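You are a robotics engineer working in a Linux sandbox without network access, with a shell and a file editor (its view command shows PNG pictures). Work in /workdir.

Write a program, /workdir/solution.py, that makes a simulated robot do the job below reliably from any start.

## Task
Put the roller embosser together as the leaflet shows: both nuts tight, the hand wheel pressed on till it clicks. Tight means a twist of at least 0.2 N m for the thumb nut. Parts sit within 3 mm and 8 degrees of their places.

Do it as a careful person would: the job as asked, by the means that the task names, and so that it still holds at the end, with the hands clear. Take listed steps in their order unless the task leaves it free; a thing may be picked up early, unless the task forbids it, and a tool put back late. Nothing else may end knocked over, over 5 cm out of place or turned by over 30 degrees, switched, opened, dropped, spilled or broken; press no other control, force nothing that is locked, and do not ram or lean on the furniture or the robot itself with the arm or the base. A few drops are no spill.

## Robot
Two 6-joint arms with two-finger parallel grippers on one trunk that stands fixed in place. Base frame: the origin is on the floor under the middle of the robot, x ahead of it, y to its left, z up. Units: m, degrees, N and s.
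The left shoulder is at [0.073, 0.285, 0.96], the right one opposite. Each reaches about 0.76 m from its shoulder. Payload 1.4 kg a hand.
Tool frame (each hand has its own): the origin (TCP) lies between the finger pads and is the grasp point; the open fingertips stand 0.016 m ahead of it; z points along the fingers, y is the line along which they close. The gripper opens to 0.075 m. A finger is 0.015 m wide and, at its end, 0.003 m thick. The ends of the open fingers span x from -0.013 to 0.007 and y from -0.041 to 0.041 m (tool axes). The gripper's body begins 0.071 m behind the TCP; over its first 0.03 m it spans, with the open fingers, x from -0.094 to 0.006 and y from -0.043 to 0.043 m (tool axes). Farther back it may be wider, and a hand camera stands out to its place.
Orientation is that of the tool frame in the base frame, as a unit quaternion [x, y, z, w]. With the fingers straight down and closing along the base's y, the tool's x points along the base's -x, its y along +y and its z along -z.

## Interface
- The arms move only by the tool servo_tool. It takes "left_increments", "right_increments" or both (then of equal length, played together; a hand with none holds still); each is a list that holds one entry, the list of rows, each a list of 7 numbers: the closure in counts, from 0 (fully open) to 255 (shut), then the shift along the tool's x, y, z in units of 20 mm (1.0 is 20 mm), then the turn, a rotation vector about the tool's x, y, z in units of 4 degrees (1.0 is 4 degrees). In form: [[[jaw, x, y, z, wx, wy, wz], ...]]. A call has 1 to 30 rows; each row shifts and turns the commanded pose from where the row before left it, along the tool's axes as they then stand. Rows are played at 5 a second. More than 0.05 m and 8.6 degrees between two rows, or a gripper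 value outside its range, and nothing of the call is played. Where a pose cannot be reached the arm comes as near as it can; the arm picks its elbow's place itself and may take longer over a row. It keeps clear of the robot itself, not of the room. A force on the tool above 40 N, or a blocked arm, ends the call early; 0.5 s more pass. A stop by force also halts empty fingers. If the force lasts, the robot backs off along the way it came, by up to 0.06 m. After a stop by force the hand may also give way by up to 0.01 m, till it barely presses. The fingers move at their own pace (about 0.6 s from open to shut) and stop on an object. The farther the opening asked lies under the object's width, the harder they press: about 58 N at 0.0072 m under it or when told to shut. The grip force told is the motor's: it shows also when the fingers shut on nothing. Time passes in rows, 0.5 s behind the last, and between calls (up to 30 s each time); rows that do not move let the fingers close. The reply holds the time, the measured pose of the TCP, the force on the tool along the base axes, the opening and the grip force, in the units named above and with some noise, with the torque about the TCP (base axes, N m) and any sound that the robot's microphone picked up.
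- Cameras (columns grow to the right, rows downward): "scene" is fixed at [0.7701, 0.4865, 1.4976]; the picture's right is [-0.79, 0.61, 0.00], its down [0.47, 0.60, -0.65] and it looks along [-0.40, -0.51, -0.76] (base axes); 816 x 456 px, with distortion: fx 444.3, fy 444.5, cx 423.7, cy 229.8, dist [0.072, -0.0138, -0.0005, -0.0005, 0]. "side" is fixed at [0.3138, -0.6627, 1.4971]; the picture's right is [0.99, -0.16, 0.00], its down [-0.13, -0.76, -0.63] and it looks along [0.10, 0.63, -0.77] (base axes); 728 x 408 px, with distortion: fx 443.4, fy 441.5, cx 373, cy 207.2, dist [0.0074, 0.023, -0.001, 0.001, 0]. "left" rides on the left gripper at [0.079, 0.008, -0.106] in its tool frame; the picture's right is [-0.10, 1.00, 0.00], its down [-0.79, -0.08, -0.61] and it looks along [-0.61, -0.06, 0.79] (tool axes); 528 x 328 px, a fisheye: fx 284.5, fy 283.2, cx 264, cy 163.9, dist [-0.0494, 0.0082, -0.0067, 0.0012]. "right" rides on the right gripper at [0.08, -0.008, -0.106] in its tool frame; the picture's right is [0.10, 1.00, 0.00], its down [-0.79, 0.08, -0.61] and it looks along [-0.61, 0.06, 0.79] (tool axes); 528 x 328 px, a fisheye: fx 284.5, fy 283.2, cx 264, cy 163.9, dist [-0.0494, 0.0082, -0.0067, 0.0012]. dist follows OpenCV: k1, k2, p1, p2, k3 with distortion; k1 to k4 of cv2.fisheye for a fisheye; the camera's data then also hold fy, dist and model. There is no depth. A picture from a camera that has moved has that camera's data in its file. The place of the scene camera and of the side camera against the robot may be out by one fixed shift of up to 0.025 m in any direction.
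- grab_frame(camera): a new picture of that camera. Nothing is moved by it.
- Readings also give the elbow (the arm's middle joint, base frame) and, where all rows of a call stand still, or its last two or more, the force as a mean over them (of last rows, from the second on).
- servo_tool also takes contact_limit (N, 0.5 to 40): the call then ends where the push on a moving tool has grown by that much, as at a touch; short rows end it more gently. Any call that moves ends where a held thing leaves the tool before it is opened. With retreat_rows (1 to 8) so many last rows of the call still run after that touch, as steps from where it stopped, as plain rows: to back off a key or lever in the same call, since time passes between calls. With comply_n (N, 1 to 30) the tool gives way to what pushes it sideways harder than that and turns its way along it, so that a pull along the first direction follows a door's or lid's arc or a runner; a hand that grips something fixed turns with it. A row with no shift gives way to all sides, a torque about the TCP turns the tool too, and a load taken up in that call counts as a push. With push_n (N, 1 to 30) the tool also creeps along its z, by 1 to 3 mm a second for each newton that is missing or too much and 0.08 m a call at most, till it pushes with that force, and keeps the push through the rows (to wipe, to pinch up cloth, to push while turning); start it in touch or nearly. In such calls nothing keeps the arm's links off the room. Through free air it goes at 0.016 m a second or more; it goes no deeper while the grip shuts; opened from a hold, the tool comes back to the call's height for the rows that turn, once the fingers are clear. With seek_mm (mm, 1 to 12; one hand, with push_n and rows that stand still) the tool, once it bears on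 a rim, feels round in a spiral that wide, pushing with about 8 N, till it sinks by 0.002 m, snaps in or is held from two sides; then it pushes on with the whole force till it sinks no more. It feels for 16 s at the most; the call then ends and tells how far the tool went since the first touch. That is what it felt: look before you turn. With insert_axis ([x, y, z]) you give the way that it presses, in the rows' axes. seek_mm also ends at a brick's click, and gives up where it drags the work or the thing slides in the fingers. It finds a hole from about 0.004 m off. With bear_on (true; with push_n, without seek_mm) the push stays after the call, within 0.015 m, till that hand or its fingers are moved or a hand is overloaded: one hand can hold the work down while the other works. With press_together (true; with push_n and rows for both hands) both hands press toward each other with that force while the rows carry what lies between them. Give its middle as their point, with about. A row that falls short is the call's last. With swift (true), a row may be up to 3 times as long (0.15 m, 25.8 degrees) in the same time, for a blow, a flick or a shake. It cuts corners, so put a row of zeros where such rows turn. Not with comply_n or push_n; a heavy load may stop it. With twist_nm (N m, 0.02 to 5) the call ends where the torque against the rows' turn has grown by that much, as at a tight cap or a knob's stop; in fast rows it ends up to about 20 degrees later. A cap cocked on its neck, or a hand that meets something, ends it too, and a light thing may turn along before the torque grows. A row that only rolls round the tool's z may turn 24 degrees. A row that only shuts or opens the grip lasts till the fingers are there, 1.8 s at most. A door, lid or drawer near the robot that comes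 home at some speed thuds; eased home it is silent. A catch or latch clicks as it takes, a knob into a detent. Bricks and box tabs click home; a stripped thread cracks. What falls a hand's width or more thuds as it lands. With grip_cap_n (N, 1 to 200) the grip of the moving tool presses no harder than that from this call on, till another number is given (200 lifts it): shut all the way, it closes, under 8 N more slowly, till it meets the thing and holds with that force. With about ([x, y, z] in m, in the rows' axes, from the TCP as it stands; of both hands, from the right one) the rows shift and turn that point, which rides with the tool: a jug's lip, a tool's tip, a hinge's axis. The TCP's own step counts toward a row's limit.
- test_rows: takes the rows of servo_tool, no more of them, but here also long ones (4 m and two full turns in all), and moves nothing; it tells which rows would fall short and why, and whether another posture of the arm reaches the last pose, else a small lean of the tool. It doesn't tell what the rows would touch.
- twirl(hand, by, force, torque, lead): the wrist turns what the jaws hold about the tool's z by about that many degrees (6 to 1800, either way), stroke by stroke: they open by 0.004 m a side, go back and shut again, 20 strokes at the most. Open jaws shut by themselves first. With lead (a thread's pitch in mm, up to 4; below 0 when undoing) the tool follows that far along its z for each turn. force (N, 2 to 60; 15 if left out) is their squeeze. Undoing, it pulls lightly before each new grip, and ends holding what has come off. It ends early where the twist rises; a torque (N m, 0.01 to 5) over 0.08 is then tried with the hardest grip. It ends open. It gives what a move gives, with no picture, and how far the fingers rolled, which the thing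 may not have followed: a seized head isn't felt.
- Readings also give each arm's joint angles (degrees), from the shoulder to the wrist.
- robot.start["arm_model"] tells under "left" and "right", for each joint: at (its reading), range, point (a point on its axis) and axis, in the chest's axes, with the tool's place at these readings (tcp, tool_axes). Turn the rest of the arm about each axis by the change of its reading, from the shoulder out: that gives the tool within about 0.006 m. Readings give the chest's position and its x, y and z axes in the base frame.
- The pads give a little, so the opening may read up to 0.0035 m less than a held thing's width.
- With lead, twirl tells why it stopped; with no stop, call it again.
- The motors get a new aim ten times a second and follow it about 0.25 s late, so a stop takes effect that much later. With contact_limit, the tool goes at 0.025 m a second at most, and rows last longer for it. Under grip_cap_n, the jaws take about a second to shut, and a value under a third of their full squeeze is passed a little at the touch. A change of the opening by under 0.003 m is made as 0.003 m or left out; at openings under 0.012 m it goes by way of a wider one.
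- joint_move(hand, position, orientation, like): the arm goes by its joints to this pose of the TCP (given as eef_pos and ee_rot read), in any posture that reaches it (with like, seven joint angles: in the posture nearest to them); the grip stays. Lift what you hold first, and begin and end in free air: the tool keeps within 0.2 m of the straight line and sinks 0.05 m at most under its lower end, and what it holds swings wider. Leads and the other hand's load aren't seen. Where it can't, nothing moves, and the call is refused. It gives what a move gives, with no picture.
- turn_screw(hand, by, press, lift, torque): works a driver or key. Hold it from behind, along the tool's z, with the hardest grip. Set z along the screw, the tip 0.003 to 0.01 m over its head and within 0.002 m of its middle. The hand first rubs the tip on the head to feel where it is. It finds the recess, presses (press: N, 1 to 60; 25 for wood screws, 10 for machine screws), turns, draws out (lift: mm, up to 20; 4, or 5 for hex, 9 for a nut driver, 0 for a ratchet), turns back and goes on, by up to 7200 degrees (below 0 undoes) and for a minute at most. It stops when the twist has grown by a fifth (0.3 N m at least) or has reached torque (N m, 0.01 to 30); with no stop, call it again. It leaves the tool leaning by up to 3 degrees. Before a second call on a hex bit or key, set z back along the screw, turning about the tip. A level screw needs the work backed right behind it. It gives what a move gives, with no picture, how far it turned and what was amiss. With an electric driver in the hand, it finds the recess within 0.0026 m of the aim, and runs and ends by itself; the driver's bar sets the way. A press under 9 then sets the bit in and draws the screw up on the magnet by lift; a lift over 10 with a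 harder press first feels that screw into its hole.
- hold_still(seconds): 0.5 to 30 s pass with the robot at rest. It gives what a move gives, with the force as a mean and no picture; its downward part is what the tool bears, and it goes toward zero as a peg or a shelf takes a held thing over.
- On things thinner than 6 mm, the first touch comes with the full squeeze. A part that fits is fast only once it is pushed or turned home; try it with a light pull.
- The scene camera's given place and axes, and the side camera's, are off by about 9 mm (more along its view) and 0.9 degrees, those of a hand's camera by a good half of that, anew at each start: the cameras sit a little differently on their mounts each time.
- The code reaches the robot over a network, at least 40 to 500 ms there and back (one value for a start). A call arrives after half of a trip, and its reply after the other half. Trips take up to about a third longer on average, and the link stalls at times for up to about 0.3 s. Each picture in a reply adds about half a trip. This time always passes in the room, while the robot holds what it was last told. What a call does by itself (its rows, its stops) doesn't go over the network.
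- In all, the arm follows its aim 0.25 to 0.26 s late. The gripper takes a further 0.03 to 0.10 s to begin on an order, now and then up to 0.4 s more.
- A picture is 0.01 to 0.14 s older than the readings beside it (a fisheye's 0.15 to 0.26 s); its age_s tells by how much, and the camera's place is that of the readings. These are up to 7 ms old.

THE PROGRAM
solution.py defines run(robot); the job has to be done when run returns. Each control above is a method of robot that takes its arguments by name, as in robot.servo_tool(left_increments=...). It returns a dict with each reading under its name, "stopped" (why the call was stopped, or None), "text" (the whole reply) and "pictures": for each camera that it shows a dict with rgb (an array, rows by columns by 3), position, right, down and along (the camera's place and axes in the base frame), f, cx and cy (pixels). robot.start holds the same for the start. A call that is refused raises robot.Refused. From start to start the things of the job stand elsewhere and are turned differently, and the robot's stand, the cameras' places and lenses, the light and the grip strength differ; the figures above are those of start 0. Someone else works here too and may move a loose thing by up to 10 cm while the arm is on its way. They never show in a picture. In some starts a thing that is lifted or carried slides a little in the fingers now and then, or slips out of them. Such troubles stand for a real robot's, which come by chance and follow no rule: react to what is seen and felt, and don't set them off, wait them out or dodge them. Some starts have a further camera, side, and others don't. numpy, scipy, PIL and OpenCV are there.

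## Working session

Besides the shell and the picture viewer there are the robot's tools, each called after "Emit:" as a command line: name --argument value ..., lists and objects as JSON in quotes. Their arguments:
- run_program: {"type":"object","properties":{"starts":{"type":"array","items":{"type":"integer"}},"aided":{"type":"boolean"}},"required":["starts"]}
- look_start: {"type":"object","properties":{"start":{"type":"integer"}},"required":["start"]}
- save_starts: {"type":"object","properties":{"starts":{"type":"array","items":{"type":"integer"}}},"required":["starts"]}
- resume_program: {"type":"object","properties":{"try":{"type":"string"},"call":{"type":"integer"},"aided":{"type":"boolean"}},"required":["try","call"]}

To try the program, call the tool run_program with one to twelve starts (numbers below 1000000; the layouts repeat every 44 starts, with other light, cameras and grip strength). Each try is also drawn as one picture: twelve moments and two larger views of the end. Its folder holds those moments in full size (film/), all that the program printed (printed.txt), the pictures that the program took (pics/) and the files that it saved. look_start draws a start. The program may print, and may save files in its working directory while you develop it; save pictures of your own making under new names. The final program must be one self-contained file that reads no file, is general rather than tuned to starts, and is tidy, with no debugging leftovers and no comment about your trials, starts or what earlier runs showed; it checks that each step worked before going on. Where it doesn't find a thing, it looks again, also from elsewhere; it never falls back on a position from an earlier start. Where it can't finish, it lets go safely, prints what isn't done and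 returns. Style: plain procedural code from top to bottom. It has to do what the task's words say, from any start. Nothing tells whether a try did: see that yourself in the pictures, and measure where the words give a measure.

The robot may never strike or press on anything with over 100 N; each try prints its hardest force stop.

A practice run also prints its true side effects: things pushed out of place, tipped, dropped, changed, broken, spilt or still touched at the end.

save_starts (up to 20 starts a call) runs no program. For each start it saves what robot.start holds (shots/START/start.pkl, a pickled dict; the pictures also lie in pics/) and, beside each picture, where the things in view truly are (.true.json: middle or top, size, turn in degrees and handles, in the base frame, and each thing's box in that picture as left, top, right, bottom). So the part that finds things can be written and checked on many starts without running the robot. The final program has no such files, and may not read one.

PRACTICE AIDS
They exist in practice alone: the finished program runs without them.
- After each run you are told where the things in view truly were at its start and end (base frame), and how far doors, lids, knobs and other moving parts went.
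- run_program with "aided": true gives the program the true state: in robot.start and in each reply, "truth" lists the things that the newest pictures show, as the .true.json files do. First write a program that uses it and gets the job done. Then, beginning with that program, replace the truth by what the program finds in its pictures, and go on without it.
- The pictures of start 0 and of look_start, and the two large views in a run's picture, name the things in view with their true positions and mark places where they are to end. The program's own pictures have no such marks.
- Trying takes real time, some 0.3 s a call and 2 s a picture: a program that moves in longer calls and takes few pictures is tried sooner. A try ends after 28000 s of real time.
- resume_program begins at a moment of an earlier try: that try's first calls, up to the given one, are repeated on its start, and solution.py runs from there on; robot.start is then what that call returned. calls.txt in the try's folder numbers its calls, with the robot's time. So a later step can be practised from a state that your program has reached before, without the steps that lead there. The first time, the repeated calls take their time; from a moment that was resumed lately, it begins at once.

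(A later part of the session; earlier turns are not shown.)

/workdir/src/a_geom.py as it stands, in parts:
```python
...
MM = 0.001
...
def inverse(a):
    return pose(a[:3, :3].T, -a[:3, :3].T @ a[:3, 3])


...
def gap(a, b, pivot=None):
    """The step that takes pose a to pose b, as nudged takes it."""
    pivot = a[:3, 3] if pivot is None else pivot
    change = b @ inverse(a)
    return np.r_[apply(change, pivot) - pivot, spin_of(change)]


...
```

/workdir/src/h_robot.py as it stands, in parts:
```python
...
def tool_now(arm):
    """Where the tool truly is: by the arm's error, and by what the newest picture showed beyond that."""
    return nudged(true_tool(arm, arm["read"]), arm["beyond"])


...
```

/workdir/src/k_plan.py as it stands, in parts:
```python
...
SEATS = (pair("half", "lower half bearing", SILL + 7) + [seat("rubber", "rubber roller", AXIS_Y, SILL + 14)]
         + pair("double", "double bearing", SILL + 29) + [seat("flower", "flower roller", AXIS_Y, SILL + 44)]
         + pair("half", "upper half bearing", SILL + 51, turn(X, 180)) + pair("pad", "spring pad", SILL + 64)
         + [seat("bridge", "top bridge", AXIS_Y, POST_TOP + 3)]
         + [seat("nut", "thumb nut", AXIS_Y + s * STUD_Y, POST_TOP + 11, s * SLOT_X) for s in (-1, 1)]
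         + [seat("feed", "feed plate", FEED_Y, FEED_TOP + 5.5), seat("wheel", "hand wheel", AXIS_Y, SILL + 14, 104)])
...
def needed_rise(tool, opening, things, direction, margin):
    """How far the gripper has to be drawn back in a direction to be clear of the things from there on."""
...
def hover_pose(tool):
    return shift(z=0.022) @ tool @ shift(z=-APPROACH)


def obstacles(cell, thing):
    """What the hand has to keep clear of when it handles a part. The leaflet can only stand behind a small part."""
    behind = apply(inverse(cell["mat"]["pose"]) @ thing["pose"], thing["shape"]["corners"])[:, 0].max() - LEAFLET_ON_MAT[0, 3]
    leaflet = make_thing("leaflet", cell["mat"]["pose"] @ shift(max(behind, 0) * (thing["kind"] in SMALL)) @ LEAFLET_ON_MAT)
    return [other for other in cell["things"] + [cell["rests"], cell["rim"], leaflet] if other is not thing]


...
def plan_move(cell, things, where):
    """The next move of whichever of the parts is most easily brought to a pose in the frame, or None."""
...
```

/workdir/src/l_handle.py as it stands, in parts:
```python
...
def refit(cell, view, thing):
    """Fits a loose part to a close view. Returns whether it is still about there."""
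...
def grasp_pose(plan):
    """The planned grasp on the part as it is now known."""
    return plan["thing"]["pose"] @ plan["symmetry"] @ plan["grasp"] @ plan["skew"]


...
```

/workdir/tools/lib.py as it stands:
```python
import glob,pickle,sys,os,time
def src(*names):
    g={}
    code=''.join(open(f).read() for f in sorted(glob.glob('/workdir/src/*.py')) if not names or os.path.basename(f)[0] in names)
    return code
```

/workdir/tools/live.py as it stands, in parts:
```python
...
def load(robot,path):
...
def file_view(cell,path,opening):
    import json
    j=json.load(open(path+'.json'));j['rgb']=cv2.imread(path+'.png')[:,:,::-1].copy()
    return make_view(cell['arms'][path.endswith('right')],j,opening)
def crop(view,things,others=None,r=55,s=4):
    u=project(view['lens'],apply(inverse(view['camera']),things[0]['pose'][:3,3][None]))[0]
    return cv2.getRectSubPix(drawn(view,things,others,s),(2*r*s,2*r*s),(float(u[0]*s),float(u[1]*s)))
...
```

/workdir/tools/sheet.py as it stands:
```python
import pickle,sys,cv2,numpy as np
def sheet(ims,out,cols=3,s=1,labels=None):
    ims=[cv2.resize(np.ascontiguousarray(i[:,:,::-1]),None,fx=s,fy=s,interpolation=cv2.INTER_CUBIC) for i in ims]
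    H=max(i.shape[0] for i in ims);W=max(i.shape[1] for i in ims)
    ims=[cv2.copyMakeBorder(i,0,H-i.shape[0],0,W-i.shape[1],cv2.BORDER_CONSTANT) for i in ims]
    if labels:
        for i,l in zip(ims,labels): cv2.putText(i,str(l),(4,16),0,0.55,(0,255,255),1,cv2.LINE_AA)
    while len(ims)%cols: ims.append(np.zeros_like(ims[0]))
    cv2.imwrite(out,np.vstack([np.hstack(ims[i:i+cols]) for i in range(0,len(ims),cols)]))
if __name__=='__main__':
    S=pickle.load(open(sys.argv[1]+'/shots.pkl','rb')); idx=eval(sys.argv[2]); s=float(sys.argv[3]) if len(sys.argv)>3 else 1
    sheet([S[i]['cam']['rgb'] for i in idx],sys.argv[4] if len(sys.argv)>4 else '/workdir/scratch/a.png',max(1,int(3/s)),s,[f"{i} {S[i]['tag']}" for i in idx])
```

```bash
cd /workdir; export OMP_NUM_THREADS=1 OPENBLAS_NUM_THREADS=1; sed -n '445,459p' runs/044_start934/calls.txt | cut -c1-200; cat > scratch/t1.py <<'EOF'
import sys; sys.path[:0]=['tools']
import live
from live import *
live.log=lambda *a:None
c=load(None,'runs/044_start934/s11.pkl')
nut=[t for t in c['things'] if t['kind']=='nut' and not t['seat']][0];feed=[t for t in c['things'] if t['kind']=='feed'][0]
place=SEATS[12];plan=plan_move(c,[nut],c['frame']['pose']@place['pose']);tool=grasp_pose(plan)
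print('tool',tool.round(3),plan['opening'])
for m in (0,1,2,3,5,8): print(m,[ (o['kind'],round(needed_rise(tool,plan['opening'],[o],-tool[:3,2],m*MM)*1000,1)) for o in obstacles(c,nut) if needed_rise(tool,plan['opening'],[o],-tool[:3,2],m*MM)>0])
v=file_view(c,'runs/044_start934/pics/447_right',.0454);print(refit(c,v,nut),nut['pose'][:3,3]*1000);tool=grasp_pose(plan)
for m in (0,1,2,3,5,8): print(m,[ (o['kind'],round(needed_rise(tool,plan['opening'],[o],-tool[:3,2],m*MM)*1000,1)) for o in obstacles(c,nut) if needed_rise(tool,plan['opening'],[o],-tool[:3,2],m*MM)>0])
print('now',gap(v['camera']@inverse(v['arm']['mount']),tool)*1000, 'hover',gap(hover_pose(tool),tool)*1000)
a=crop(v,[nut,feed],c['things'],110);b=cv2.resize(v['rgb'],None,fx=2,fy=2);w=cv2.resize(cv2.imread('runs/044_start934/pics/449_right.png')[:,:,::-1],None,fx=2,fy=2)
cv2.imwrite('scratch/v.png',np.hstack([cv2.resize(a,(656,656)),b,w])[:,:,::-1])
EOF
python scratch/t1.py
```

```text
445 731.6 s servo_tool
446 731.9 s grab_frame
447 738.7 s servo_tool
448 739.0 s grab_frame
449 740.7 s servo_tool
450 741.7 s servo_tool
451 742.6 s servo_tool
452 743.6 s servo_tool
453 744.6 s servo_tool
454 746.3 s servo_tool
455 747.7 s servo_tool
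456 749.1 s servo_tool
457 755.0 s servo_tool
458 755.3 s grab_frame
459 760.5 s servo_toolTraceback (most recent call last):
  File "/workdir/scratch/t1.py", line 7, in <module>
    place=SEATS[12];plan=plan_move(c,[nut],c['frame']['pose']@place['pose']);tool=grasp_pose(plan)
                         ~~~~~~~~~^^^^^^^^^^^^^^^^^^^^^^^^^^^^^^^^^^^^^^^^^^
  File "HOOKS", line 6, in <lambda>
    np.set_printoptions(suppress=True,precision=2,linewidth=200)
                                           ^^^^^^^^^^^^^^^
  File "HOOKS", line 69, in _
    exec(compile(open('/workdir/tools/hooks.py').read(),'HOOKS','exec'))
                                     ^^^^^^^^^
  File "HOOKS", line 8, in now
    NAME={'embosser frame':'frame','half bearing':'half','double bearing':'double','spring pad':'pad','rubber roller':'rubber','flower roller':'flower','top bridge':'bridge','feed plate':'feed','thumb nut':'nut','hand wheel':'wheel'}
                                   ^^^^^^^^^^^^^
KeyError: 'reply'
```

View /workdir/scratch/v.png

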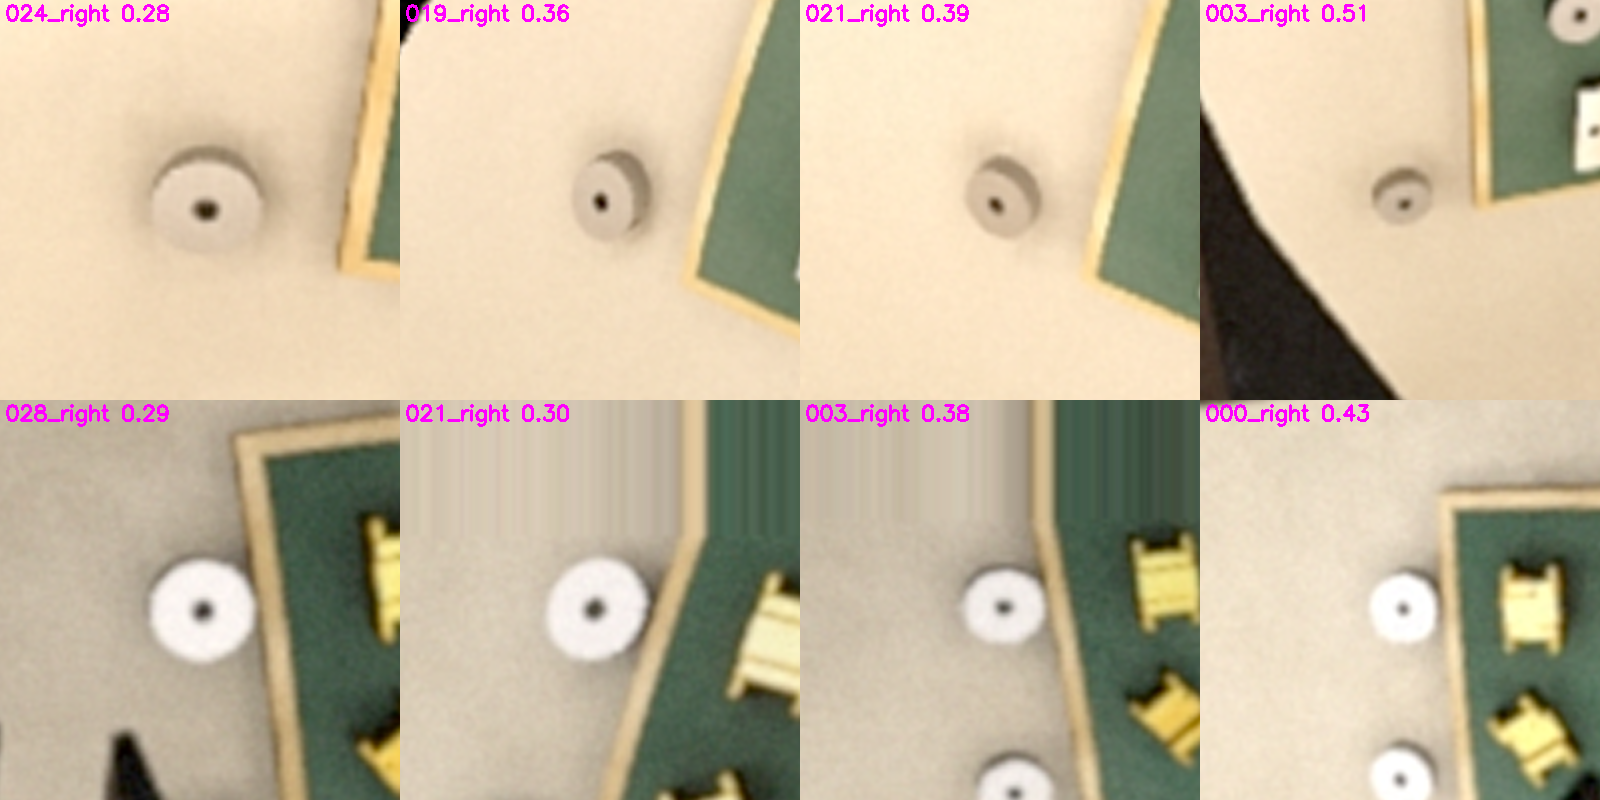

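```bash
cd /workdir; export OMP_NUM_THREADS=1 OPENBLAS_NUM_THREADS=1; ls runs/044_start934/pics | grep png | awk -F_ '$1>488 && $1<512' | tr '\n' ' '; grep -n "def now" -A2 tools/hooks.py; grep -n "def load" -A8 tools/live.py; grep '^\[4\(4[7-9]\|5[0-6]\)\]\|   r4\(4[7-9]\|5[0-6]\)' runs/044_start934/log.txt | cut -c1-200; ls runs/044_start934 | grep -v pkl | head -20
```

```text
494_right.png 496_right.png 506_right.png 508_right.png 510_right.png 8:def now(cell): return 't=%.0f'%cell['reply']['time_s']
9-def keep(cell,view,name):
10-    things=[{k:v for k,v in t.items() if k!='shape'} for t in cell['things']]
36:def load(robot,path):
37-    c,n=pickle.load(open(path,'rb'))
38-    c['rim']=make_thing('rim',c['mat']['pose']);c.setdefault('mirages',[])
39-    for t in c['things']+[c[k] for k in('mat','ground','rests','leaflet')]: t['shape']=SHAPES[t['kind']]
40-    c.update(robot=robot,grasps={});c.setdefault('clicked',False)
41-    for t in c['things']:
42-        if t['kind'] in('flower','wheel') and not t['seat'] and t['pose'][1,0]>0: t['pose']=t['pose']@turn(Z,180)
43-    st=pickle.load(open('/workdir/shots/0/start.pkl','rb'))['pictures']['left'];c['blank view']={'rgb':st['rgb'],'lens':st}
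44-    for t in c['things']: t.setdefault('unsure',False);t.setdefault('misses',0)
[448] hover True 0.84 [-0.89  1.8  -0.78 -0.    0.01  0.62] match 0.61 beyond [ 4.69  0.2   5.93  0.02 -0.48 -0.03]
[456] take False w 45.4 False
[456] PLAN nut t=749 cpu 4.0 right cost 74 moves 1 rise 0.0 open 40 w 26 skew 0
026_hover_half.jpg
026_hover_half.view
042_look.jpg
042_look.view
055_frame.jpg
057_look.jpg
057_look.view
069_frame.jpg
072_hover_half.jpg
072_hover_half.view
081_half.jpg
081_half.view
094_check_half.jpg
094_check_half.view
096_hover_half.jpg
096_hover_half.view
105_half.jpg
105_half.view
117_check_half.jpg
117_check_half.view
```

```bash
cd /workdir; export OMP_NUM_THREADS=1 OPENBLAS_NUM_THREADS=1; sed -i "s/447_right/496_right/; s/449_right/506_right/; s/^nut=/c['reply']={'time_s':0};nut=/" scratch/t1.py; python scratch/t1.py 2>&1 | tail -20
```

```text
tool [[ 0.03  1.    0.09  0.59]
 [ 0.94 -0.05  0.33 -0.14]
 [ 0.34  0.07 -0.94  0.77]
 [ 0.    0.    0.    1.  ]] 0.0454
0 []
1 []
2 []
3 []
5 [('rim', np.float64(0.4))]
8 [('feed', np.float64(16.4)), ('rim', np.float64(3.6))]
True [ 585.69 -133.75  751.92]
0 []
1 []
2 []
3 []
5 [('rim', np.float64(1.2))]
8 [('feed', np.float64(13.3)), ('rim', np.float64(4.4))]
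now [-13.22   4.74 -55.56   0.38  37.99 -10.77] hover [  1.5    5.97 -38.91   0.     0.     0.  ]
```

View /workdir/scratch/v.png

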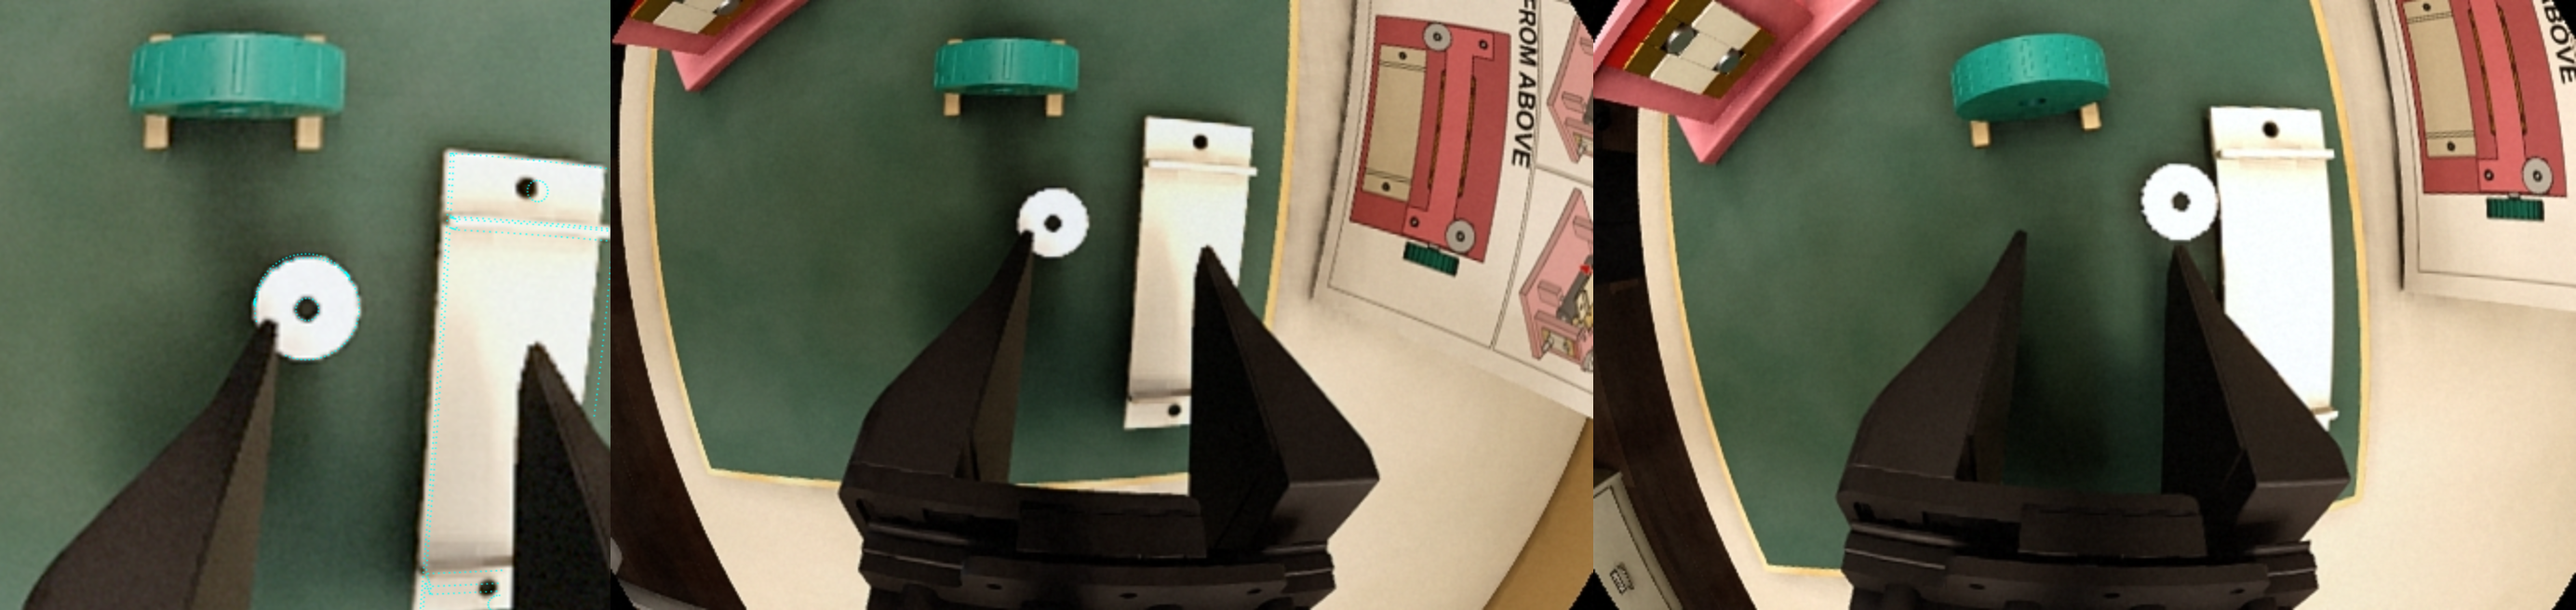

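```bash
cd /workdir; cat src/h_robot.py; cat tools/hooks.py | cut -c1-260
```

```text
# ---------------------------------------------------------------- moving the arms

class Trouble(Exception):
    """A step can't be done; the message says why."""


class Slip(Exception):
    """The held part has left the fingers."""


def take_in(cell, reply):
    """Notes the readings of a reply. Returns whether the call ran to its end."""
    cell["reply"] = reply
    cell["clicked"] |= any(sound in reply["text"] for sound in ("snap", "click"))
    for arm in cell["arms"]:
        hand = arm["hand"]
        arm["read"] = pose(Rotation.from_quat(reply[hand + "_ee_rot"]).as_matrix(), reply[hand + "_eef_pos"])
        arm["opening"] = reply[hand + "_grip_width"]
        if arm["held"]:
            arm["held"]["pose"] = tool_now(arm) @ arm["in hand"]
    return not reply.get("stopped")


def tool_now(arm):
    """Where the tool truly is: by the arm's error, and by what the newest picture showed beyond that."""
    return nudged(true_tool(arm, arm["read"]), arm["beyond"])


def reading_for(arm, tool):
    return tool_at(arm, within_limits(arm, nudged(tool, -arm["beyond"])[None], np.radians(4))[0])


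def rows_through(arm, readings):
    steps = [inverse(a) @ b for a, b in zip([arm["aim"]] + readings, readings)]
    jaw = float(np.clip(255 * (1 - arm["asked"] / 0.075), 0, 255))
    return [[jaw] + (step[:3, 3] / 0.02).tolist() + (np.degrees(spin_of(step)) / 4).tolist() for step in steps]


def grips(arm, width):
    """Whether the shut fingers have something of this width between them."""
    return max(width - 4.2 * MM, 0.7 * MM) < arm["opening"] < width + 2 * MM


def play(cell, paths, **options):
    """Commands arms through lists of poses, given as they are to read. Returns whether it ran to the end."""
    limits = (0.7, 25) if options.get("swift") else (0.24, 8.4)
    paths = [(arm, [step for a, b in zip([arm["aim"]] + readings, readings) for step in line(a, b, *limits)]) for arm, readings in paths]
    count = max(len(readings) for _, readings in paths)
    paths = [(arm, list(readings) + [readings[-1]] * (count - len(readings))) for arm, readings in paths]
    for first in range(0, count, 30):
        rows = {arm["hand"] + "_increments": [rows_through(arm, readings[first:first + 30])] for arm, readings in paths}
        finished = take_in(cell, cell["robot"].servo_tool(**rows, **options))
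        for arm, readings in paths:
            arm["aim"] = readings[first:first + 30][-1] if finished else arm["read"]
            if arm["held"] and ("left the tool" in str(cell["reply"]["stopped"]) or not grips(arm, arm["width"])):
                arm["held"] = None
                raise Slip()
        if not finished:
            return False
    return True


def line(start, end, speed=0.1, degrees=6):
    """Poses a row apart on the straight way, at about that speed (m/s) and with at most so many degrees a row."""
    distance, angle = apart(start, end)
    count = int(max(distance / (0.2 * speed), angle / degrees)) + 1
    return [nudged(start, gap(start, end) * (k + 1) / count) for k in range(count)]


def set_opening(cell, arm, opening):
    """Opens or shuts the fingers, and waits till they are there or press on something."""
    arm["asked"] = opening
    for _ in range(3):
        play(cell, [(arm, [arm["aim"]])])
        if abs(arm["opening"] - opening) < 3.5 * MM or arm["opening"] > opening and cell["reply"][arm["hand"] + "_finger_force"] > 20:
            return


def take_view(cell, arm):
    reply = cell["robot"].grab_frame(camera=arm["hand"])
    return make_view(arm, reply["pictures"][arm["hand"]], arm["opening"])


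def make_cell(robot):
    """The robot with its arms, the parts of the kit as far as they are known, and the fixed surroundings."""
    arms = [{"hand": hand, "held": None, "beyond": np.zeros(6), "shunned": []} for hand in ("left", "right")]
    cell = {"robot": robot, "arms": arms, "mat": None, "things": [], "mirages": [], "grasps": {}, "clicked": False}
    take_in(cell, robot.start)
    for arm in arms:
        swing_axis = robot.start["arm_model"][arm["hand"]]["point"][0]
        arm["shoulder"] = np.array([swing_axis[0], swing_axis[1], 0]) + robot.start["chest position"][2] * Z
        arm["error"], arm["error weights"] = usual_error(arm), first_error_weights(arm)
        arm["given mount"] = arm["mount"] = inverse(arm["read"]) @ given_pose(robot.start["pictures"][arm["hand"]])
        arm["aim"], arm["asked"] = arm["read"], arm["opening"]
    cell["blank view"] = {"rgb": robot.start["pictures"]["left"]["rgb"], "lens": robot.start["pictures"]["left"]}
    return cell


def through_joints(arm, waypoints):
    """Poses a row apart while the joints go through these sets of readings, slowly at both ends."""
    waypoints = np.vstack([joints_at(arm, arm["aim"]), waypoints])
    places = np.linspace(0, len(waypoints) - 1, 4 * len(waypoints) + 5)
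    fine = np.transpose([np.interp(places, np.arange(len(waypoints)), joint) for joint in waypoints.T])
    tools = tool_at(arm, fine)
    rows = np.cumsum([0] + [max(distance / 0.044, angle / 7.6, 1e-6) for distance, angle in map(apart, tools[:-1], tools[1:])])
    paces = np.ones(int(rows[-1] + 2.2))
    paces[0] = paces[-1] = 0.4
    marks = np.cumsum(paces) / paces.sum() * rows[-1]
    return list(tool_at(arm, np.transpose([np.interp(marks, rows, joint) for joint in fine.T])))


def needed_lift(cell, arm, tool):
    """By how much the tool has to be raised for it, and what it holds, to pass safely over everything near it."""
    points = gripper_shape(arm["asked"])["points"][::3]
    if arm["held"]:
        points = np.vstack([points, apply(arm["in hand"], arm["held"]["shape"]["points"][::8])])
    points = apply(tool, points)
    on_mat = apply(inverse(cell["mat"]["pose"]), points)
    floor = np.full(len(points), 0.035 if cell["things"] else 0.125)
    before_leaflet = (on_mat[:, 1] > -0.40) & (on_mat[:, 1] < 0.34)
    floor = np.maximum(floor, before_leaflet * np.minimum(2 * (on_mat[:, 0] - 0.158), 0.28))
    floor = np.maximum(floor, (points[:, 0] < 0.172) * (0.88 - cell["mat"]["pose"][2, 3]))
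    for thing in cell["things"]:
        if thing is not arm["held"]:
            corners = thing["shape"]["corners"]
            local = apply(inverse(thing["pose"]), points * (1, 1, 0) + thing["pose"][2, 3] * Z)
            near = np.linalg.norm(local - np.clip(local, corners.min(0), corners.max(0)), axis=1) < 0.035
            floor = np.maximum(floor, near * (apply(thing["pose"], corners)[:, 2].max() - cell["mat"]["pose"][2, 3] + 0.014))
    return max((floor - on_mat[:, 2]).max(), 0.0)


def way_to(cell, arm, tool):
    """Poses a row apart: up as far as needed, over whatever lies between, and down to the tool pose."""
    start, end = joints_at(arm, tool_now(arm)), joints_at(arm, tool)
    tools = tool_at(arm, np.linspace(start, end, int(np.degrees(np.abs(end - start).max()) / 3.5) + 3))
    lifts = np.array([needed_lift(cell, arm, one) for one in tools])
    steps = np.abs(np.subtract.outer(np.arange(len(lifts)), np.arange(len(lifts))))
    lifts = (lifts - 0.012 * np.maximum(steps - 1, 0)).max(1)
    raised = [shift(z=lift) @ tools[0] for lift in np.arange(0.015, lifts[0], 0.015)]
    raised += [shift(z=lift) @ one for lift, one in zip(lifts, tools)]
    raised += [shift(z=lift) @ tool for lift in np.arange(0, lifts[-1] + 1e-6, 0.015)[::-1]]
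    return through_joints(arm, within_limits(arm, np.array(raised)))


def within_limits(arm, tools, slack=0.0):
    """The joint readings for these poses; a pose beyond the range of wrist or elbow is tipped about the fingertips."""
    highest = JOINT_HIGH[3] - max(joint_errors(arm["error"], np.radians([0, 30, 70, 80, 0, 0]))[3], 0) + np.radians(1) + slack
    lowest, joints = JOINT_LOW[2] - np.radians(2) - slack, read_joints(arm, tools)
    for _ in range(6):
        tips = np.maximum(joints[:, 3] - highest, 0) + np.maximum(lowest - joints[:, 2], 0) / 2
        if tips.any():
            tools = np.array([nudged(one, np.r_[0, 0, 0, 0.6 * tip * np.sin(swing), -0.6 * tip * np.cos(swing), 0], apply(one, 0.016 * Z))
                              for one, tip, swing in zip(tools, np.minimum(tips, 0.3), joints[:, 0])])
            joints = read_joints(arm, tools)
    return np.clip(joints, JOINT_LOW - np.radians(3) - slack, JOINT_HIGH + np.radians(3) + slack)


def cut_short(arm):
    """Whether the arm is farther from its aim than it trails in free air; the robot drops what it can't reach."""
    distance, angle = apart(arm["aim"], arm["read"])
    return distance > 0.014 or angle > 2.2


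def travel(cell, arm, tool, rest=1):
    """Takes the tool to a pose over whatever lies between. Returns whether it got there."""
    for _ in range(3):
        if cut_short(arm):
            arm["aim"] = arm["read"]
        readings = way_to(cell, arm, tool)
        arm["beyond"] = np.zeros(6)
        if play(cell, [(arm, readings + readings[-1:] * rest)]) and not cut_short(arm):
            return True
    arm["shunned"].append(tool)
    return False


def park_joints(arm, swing=20):
    return np.radians([swing * np.sign(arm["shoulder"][1]), 0, 95, 76, 0, 0])


def park(cell, arm):
    tool = true_tool(arm, tool_at(arm, park_joints(arm)))
    if apart(tool_now(arm), tool)[0] > 0.02:
        travel(cell, arm, tool, 0)


def other_arm(cell, arm):
    return cell["arms"][arm is cell["arms"][0]]


def viewpoint(cell, arm, spot, distance, aside=0, tilt=-10):
    """A tool pose from which the hand's camera sees the spot above the fingers, and what that pose costs."""
    ray = arm["mount"][:3, :3] @ unit(np.array([0, -0.3, 1]))
    headings, tilts = [grid.ravel() for grid in np.meshgrid(np.arange(-90, 91, 15), np.arange(-10, 51, 5))]
    rotations = Rotation.from_euler("ZY", np.c_[headings + heading(spot - arm["shoulder"]), -tilts], degrees=True).as_matrix() @ DOWN
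    tools = np.array([pose(rotation, spot - rotation @ (arm["mount"][:3, 3] + distance * ray)) for rotation in rotations])
    costs = np.abs(tilts - tilt) + 0.4 * np.abs(headings - aside) + 30 * np.maximum(2 - joint_room(arm, tools), 0)
    costs += 3000 * np.maximum(0.16 - np.hypot(*(tools[:, :2, 3] - arm["shoulder"][:2]).T), 0)
    eyes = tools[:, :3, :3] @ arm["mount"][:3, 3] + tools[:, :3, 3]
    costs += 60 * blocked(STAND["shape"]["pieces"], eyes, spot - 0.05 * X)
    best = np.argsort(costs)[:12]
    lifts = np.array([needed_lift(cell, arm, tools[k]) for k in best])
    choice = np.argmin(costs[best] + 500 * lifts)
    return shift(z=lifts[choice]) @ tools[best[choice]], costs[best[choice]]
# wraps the program's functions with logging; exec'd in live's namespace
import time as _t, traceback as _tb
def wrap(name):
    def deco(f):
        inner=globals()[name]
        globals()[name]=lambda *a,**k: f(inner,*a,**k)
    return deco
def now(cell): return 't=%.0f'%cell['reply']['time_s']
def keep(cell,view,name):
    things=[{k:v for k,v in t.items() if k!='shape'} for t in cell['things']]
    arm=view['arm'];held=[i for i,t in enumerate(cell['things']) if t is arm['held']]
    a={k:v for k,v in arm.items() if k!='held'}
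    pickle.dump(dict(view=raw(view),arm=a,held=held,things=things,mat=cell['mat']['pose'],truth=G['truth']),open(f"{G['calls']:03d}_{name}.view",'wb'))
def true_near(kind,place,r=25):
    try: return [(p-place[:3,3]*1000,a) for p,a,*b in true_in_frame(kind) if np.linalg.norm(p[:2]-place[:2,3]*1000)<r and abs(p[2]-place[2,3]*1000-35)<45]
    except Exception: return None
@wrap('adjust')
def _(f,views,things,*a,**k):
    f(views,things,*a,**k);G['adj']=(G.get('adj',[])+[things])[-2:]
@wrap('appraise')
def _(f,views,thing,others): f(views,thing,others);G['appraised']=thing
@wrap('fit_camera')
def _(f,view,*a):
    c=f(view,*a);view['match']=sum(t['seen']*t['support'] for t in c)/sum(t['seen'] for t in c);return c
@wrap('cheapest_way')
def _(f,*a):
    r=f(*a);G['nmoves']=len(r[1]);return r
@wrap('first_move')
def _(f,*a):
    r=f(*a)
    if r: r['moves']=G['nmoves']
    return r
@wrap('survey')
def _(f,cell):
    f(cell);log('SURVEY',now(cell),' '.join('%s%.0f'%(t['kind'][:3],100*t['support']) for t in cell['things']),'missing',[k for k in COUNTS if missing(cell,k)]);save(cell,'surveyed')
@wrap('search')
def _(f,cell,kind,near=None):
    log('SEARCH',kind,near,now(cell));save(cell,'search%d'%G['calls']) if 'frame' in cell else 0;f(cell,kind,near);log('SEARCHED',kind,missing(cell,kind),now(cell),[((t['pose'][:3,3]*1000).round(),round(angle_between(t['pose'][:3,2],Z))) for t in cell['things'
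@wrap('bring_frame')
def _(f,cell):
    f(cell);log('FRAME AT',cell['frame']['pose'][:3,3]*1000,heading(cell['frame']['pose'][:3,0]),now(cell));save(cell,'placed')
@wrap('drag')
def _(f,cell,plan):
    log('DRAG',plan['arm']['hand'],len(plan['path']),plan['width'],gap(cell['frame']['pose'],plan['path'][-1])*U);G['loud']=1;f(cell,plan);G['loud']=0;log('dragged, short by',gap(cell['frame']['pose'],plan['path'][-1])*U)
@wrap('fit_frame')
def _(f,cell,view,doubt):
    b=cell['frame']['pose'];r=f(cell,view,doubt);log('fit_frame',r,gap(b,cell['frame']['pose'])*U);shot(cell,view,'frame');return r
DROP={}
def fake_slip(cell,arm,readings):
    """practice only: lets the held part fall after G['drop_in'] rows"""
    rows=[s for a,b in zip([arm['aim']]+readings,readings) for s in line(a,b,.24,8.4)];n=G['drop_in']
    if n>=len(rows): G['drop_in']-=len(rows);return
    G['drop_in']=None;rows=(rows+rows[-1:])[:n+2];r=rows_through(arm,rows)
    for row in r[n:]: row[0]=float(255*(1-(arm['width']+.014)/.075))
    take_in(cell,cell['robot'].servo_tool(**{arm['hand']+'_increments':[r]}));arm['aim']=rows[-1]
    log('DROPPED',arm['held']['kind'],'at',arm['held']['pose'][:3,3]*1000);G['dropped']=arm['held']['kind'];arm['held']=None
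    raise Slip()
def truly(kind): return [((np.array(t['centre'])*1000).round(),t['tilt']) for t in G['truth'] or [] if NAME.get(t['name'])==kind]
@wrap('play')
def _(f,cell,paths,**k):
    if G.get('drop_in') is not None and paths[0][0]['held']: fake_slip(cell,*paths[0])
    try: r=f(cell,paths,**k)
    except Slip: state(cell,paths[0][0],'SLIP');raise
    if G.get('loud') or not r: state(cell,paths[0][0],'      ')
    return r
@wrap('plan_move')
def _(f,cell,things,where):
    t=_t.process_time();p=f(cell,things,where)
    log('PLAN',things[0]['kind'],now(cell),'cpu %.1f'%(_t.process_time()-t),p and '%s cost %.0f moves %d rise %.1f open %.0f w %.0f skew %.0f'%(p['arm']['hand'],p['cost'],p['moves'],p['release']['rise']*1000,p['opening']*1000,p['width']*1000,apart(p['skew'],np
@wrap('lay_aside')
def _(f,cell,thing,avoid): log('ASIDE',thing['kind']);f(cell,thing,avoid)
@wrap('refit')
def _(f,cell,view,thing):
    b=thing['pose'];r=f(cell,view,thing);log('hover',r,'%.2f'%G['appraised']['support'],gap(b,thing['pose'])*U,'match %.2f'%view['match'],'beyond',view['arm']['beyond']*U);shot(cell,view,'hover_'+thing['kind']);keep(cell,view,'hover_'+thing['kind']);return r
@wrap('take')
def _(f,cell,plan):
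    if G.get('may_drop') and np.random.random()<DROP.get(plan['thing']['kind'],0): G['drop_in']=int(np.random.randint(1,11));G['may_drop']=0
    r=f(cell,plan);a=plan['arm'];log('take',r,'w %.1f'%(a['opening']*1000),r and gap(inverse(plan['grasp']),a['in hand'])*U);return r
@wrap('set_down')
def _(f,cell,*a): log('SET DOWN');f(cell,*a)
@wrap('travel')
def _(f,cell,arm,tool,rest=1):
    r=f(cell,arm,tool,rest);G['drop_in']=None
    if not r: log('TRAVEL FAILED',arm['hand'],gap(tool_now(arm),tool)*U)
    return r
@wrap('look_at_frame')
def _(f,cell,arm,*a):
    b=cell['frame']['pose'];v=f(cell,arm,*a);t=arm['held'];s='look F%.2f'%v['match'];name=G.get('tag') or (t['kind'] if t else 'look')
    shot(cell,v,name);keep(cell,v,name);d=gap(b,cell['frame']['pose'])*U
    if t and G.get('place') is not None:
        place=G['place'];log(s,d[[0,1,5]],'P%.2f,%.2f/%.0f'%(G['adj'][0][0]['support'],G['adj'][1][0]['support'],G['adj'][0][0]['seen']),'slip',gap(arm['as taken'],arm['in hand'])*U,'at',gap(place,inverse(cell['frame']['pose'])@t['pose'])*U,'true',(true_near(t
    else: log(s,d[[0,1,5]])
    return v
@wrap('put_in')
def _(f,cell,plan,seat_pose,*a):
    G['place']=seat_pose@plan['release']['symmetry'];r=f(cell,plan,seat_pose,*a);G['place']=None;log('put_in',r);return r
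@wrap('steer')
def _(f,cell,arm,place,shifts,*a):
    r=f(cell,arm,place,shifts,*a);log('   r%d %5.1f'%(len(shifts),shifts[-1][2]*1000),gap(place,inverse(cell['frame']['pose'])@arm['held']['pose'])*U,cell['reply'][arm['hand']+'_wrist_force']);return r
for _n in ('enter','slide_down','slip_past_collar'):
    def _w(f,*a,_n=_n):
        r=f(*a);log(' ',_n,'%.1f -> %.1f'%(a[3]*1000,r*1000));return r
    wrap(_n)(_w)
@wrap('side_view')
def _(f,cell,arm,thing,*a):
    G['tag']='check_'+thing['kind'];v=f(cell,arm,thing,*a);G['tag']=None;log('CHECK true',true_near(thing['kind'],thing['seat']['pose']));return v
@wrap('fit_in_frame')
def _(f,cell,views,thing,poses):
    g=f(cell,views,thing,poses);log('  fit',g['there'],'%.2f c%.2f'%(g['support'],colour_share(views,g,[o for o in cell['things'] if o is not thing])),gap(thing['seat']['pose'],inverse(cell['frame']['pose'])@g['pose'])*U);return g
@wrap('sits')
def _(f,*a):
    r=f(*a)
    if not r: log('DOES NOT SIT')
    return r
@wrap('bring_home')
def _(f,cell,arm,place,*a):
    r=f(cell,arm,place,*a);log('  home',r,offset_now(cell,arm,place)*1000);return r
@wrap('swing_onto_pin')
def _(f,cell,arm,place):
    f(cell,arm,place);log('  swung',gap(place,inverse(cell['frame']['pose'])@arm['held']['pose'])*U)
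@wrap('tighten')
def _(f,*a):
    r=f(*a);log('  tighten',r);return r
@wrap('screw_down')
def _(f,cell,nut,*a):
    save(cell,'nut%d'%G['calls']);G['loud']=1;r=f(cell,nut,*a);G['loud']=0;log('SCREWED',r[1],'%.1f'%nut['turns'],now(cell));return r
@wrap('press_wheel')
def _(f,cell,n):
    save(cell,'wheel%d'%G['calls']);G['loud']=1;r=f(cell,n);G['loud']=0;log('PRESSED',r,now(cell));return r
@wrap('fit_part')
def _(f,cell,place):
    k=[i for i,s in enumerate(SEATS) if s is place or s['name']==place['name'] and np.allclose(s['pose'],place['pose'])][0]
    G['may_drop']=1;log('==== SEAT',k,place['name'],now(cell));f(cell,place);save(cell,'s%d'%k)
@wrap('run')
def _(f,robot):
    try: f(Proxy(robot))
    except Exception: t=[l for l in _tb.format_exc().split('\n') if 'SRC' in l or l[:1]!=' '];log('\n'.join(t));print('\n'.join(t[-4:]))
    log('END t=%.0f cpu %.0f'%(G['last']['time_s'] if 'time_s' in G['last'] else -1,_t.process_time()))
@wrap('take_in')
def _(f,cell,reply):
    r=f(cell,reply)
    if G.get('moves') is None: G['moves']=open('moves.txt','w')
    for a in cell['arms']:
        if 'aim' in a and (apart(a['read'],a.get('_last',np.eye(4)))[0]>.0005 or abs(a['opening']-a.get('_w',0))>.001):
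            print(f"[{G['calls']}]",a['hand'][0],(a['read'][:3,3]*1000).round(1),'tilt %.0f'%angle_between(a['read'][:3,2],-Z),'F',reply[a['hand']+'_wrist_force'],'w %.1f'%(1000*a['opening']),file=G['moves'],flush=True)
        a['_last'],a['_w']=a['read'],a['opening']
    return r
@wrap('forget')
def _(f,cell,thing): log('FORGET',thing['kind'],thing['pose'][:3,3]*1000);f(cell,thing)
@wrap('make_room')
def _(f,cell,thing): log('MAKE ROOM');save(cell,'room%d'%G['calls']);f(cell,thing)
```

```bash
cd /workdir; export OMP_NUM_THREADS=1 OPENBLAS_NUM_THREADS=1; grep '^\[4\(4[5-9]\|5[0-7]\)\]' runs/044_start934/moves.txt; python - <<'EOF'
import sys; sys.path[:0]=['tools']
from live import *
v=pickle.load(open('runs/044_start934/448_hover_nut.view','rb'));a=v['arm']
print('read',a['read'][:3,3]*1000,'aim',a['aim'][:3,3]*1000,gap(a['read'],a['aim'])*U,'beyond',a['beyond']*U,'true',tool_now(a)[:3,3]*1000)
print(tool_now(a).round(3))
print([(t['kind'],(t['pose'][:3,3]*1000).round(1)) for t in v['things'] if not t['seat']])
print([(u['name'],np.round(np.array(u['centre'])*1000,1).tolist()) for u in v['truth'] if u['name'] in('feed plate','thumb nut','embosser frame','hand wheel')])
EOF
grep -c "take False" runs/04[0-4]_start*/log.txt 2>/dev/null | grep -v ":0"; cat runs/04[0-4]_start*/log.txt | grep -c "take True"
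```

```text
[445] r [465.9 -39.5 902.7] tilt 26 F [1.5, 0.7, 0.1] w 43.1
[447] r [ 595.5 -140.6  812.5] tilt 20 F [7.4, 0.4, -0.8] w 46.2
[449] r [ 587.3 -141.5  789.5] tilt 21 F [-3.5, -0.7, 3.8] w 46.2
[450] r [ 581.5 -141.2  773. ] tilt 20 F [-0.7, -1.2, 1.6] w 46.2
[451] r [ 581.4 -142.   772.7] tilt 20 F [-1.6, 0.0, 1.8] w 46.2
[452] r [ 588.4 -136.5  771.1] tilt 20 F [0.5, -1.2, 4.2] w 46.2
[453] r [ 588.4 -135.9  770.2] tilt 20 F [-9.5, -2.3, 6.1] w 46.2
[454] r [ 596.5 -134.6  771.9] tilt 21 F [-0.4, -1.7, 5.2] w 0.0
[455] r [ 591.2 -132.3  769.8] tilt 21 F [-0.8, -1.0, 5.2] w 45.4
[456] r [ 578.9 -140.3  769.6] tilt 19 F [0.3, 0.3, -1.8] w 45.4
[457] r [ 588.5 -144.2  801.4] tilt 30 F [-7.0, 0.0, 0.8] w 40.5
read [ 595.5 -140.6  812.5] aim [ 588.53 -143.67  805.13] [-6.97 -3.07 -7.37 -0.01  1.15 -1.04] beyond [ 4.69  0.2   5.93  0.02 -0.48 -0.03] true [ 596.45 -138.91  819.05]
[[ 0.    0.99  0.11  0.6 ]
 [ 0.94 -0.04  0.33 -0.14]
 [ 0.33  0.1  -0.94  0.82]
 [ 0.    0.    0.    1.  ]]
[('frame', array([433.1,  39. , 746.9])), ('feed', array([ 641.5, -158.8,  760.9])), ('wheel', array([566.5, -79.8, 771.6])), ('nut', array([ 585.6, -133.7,  751.9]))]
[('embosser frame', [432.0, 41.0, 805.0]), ('feed plate', [641.0, -156.0, 762.0]), ('thumb nut', [586.0, -132.0, 754.0]), ('thumb nut', [476.0, -26.0, 855.0]), ('hand wheel', [566.0, -77.0, 773.0])]
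runs/040_start623/log.txt:1
runs/041_start704/log.txt:3
runs/041_start722/log.txt:12
runs/042_start708/log.txt:1
runs/044_start929/log.txt:1
runs/044_start934/log.txt:1
592
```

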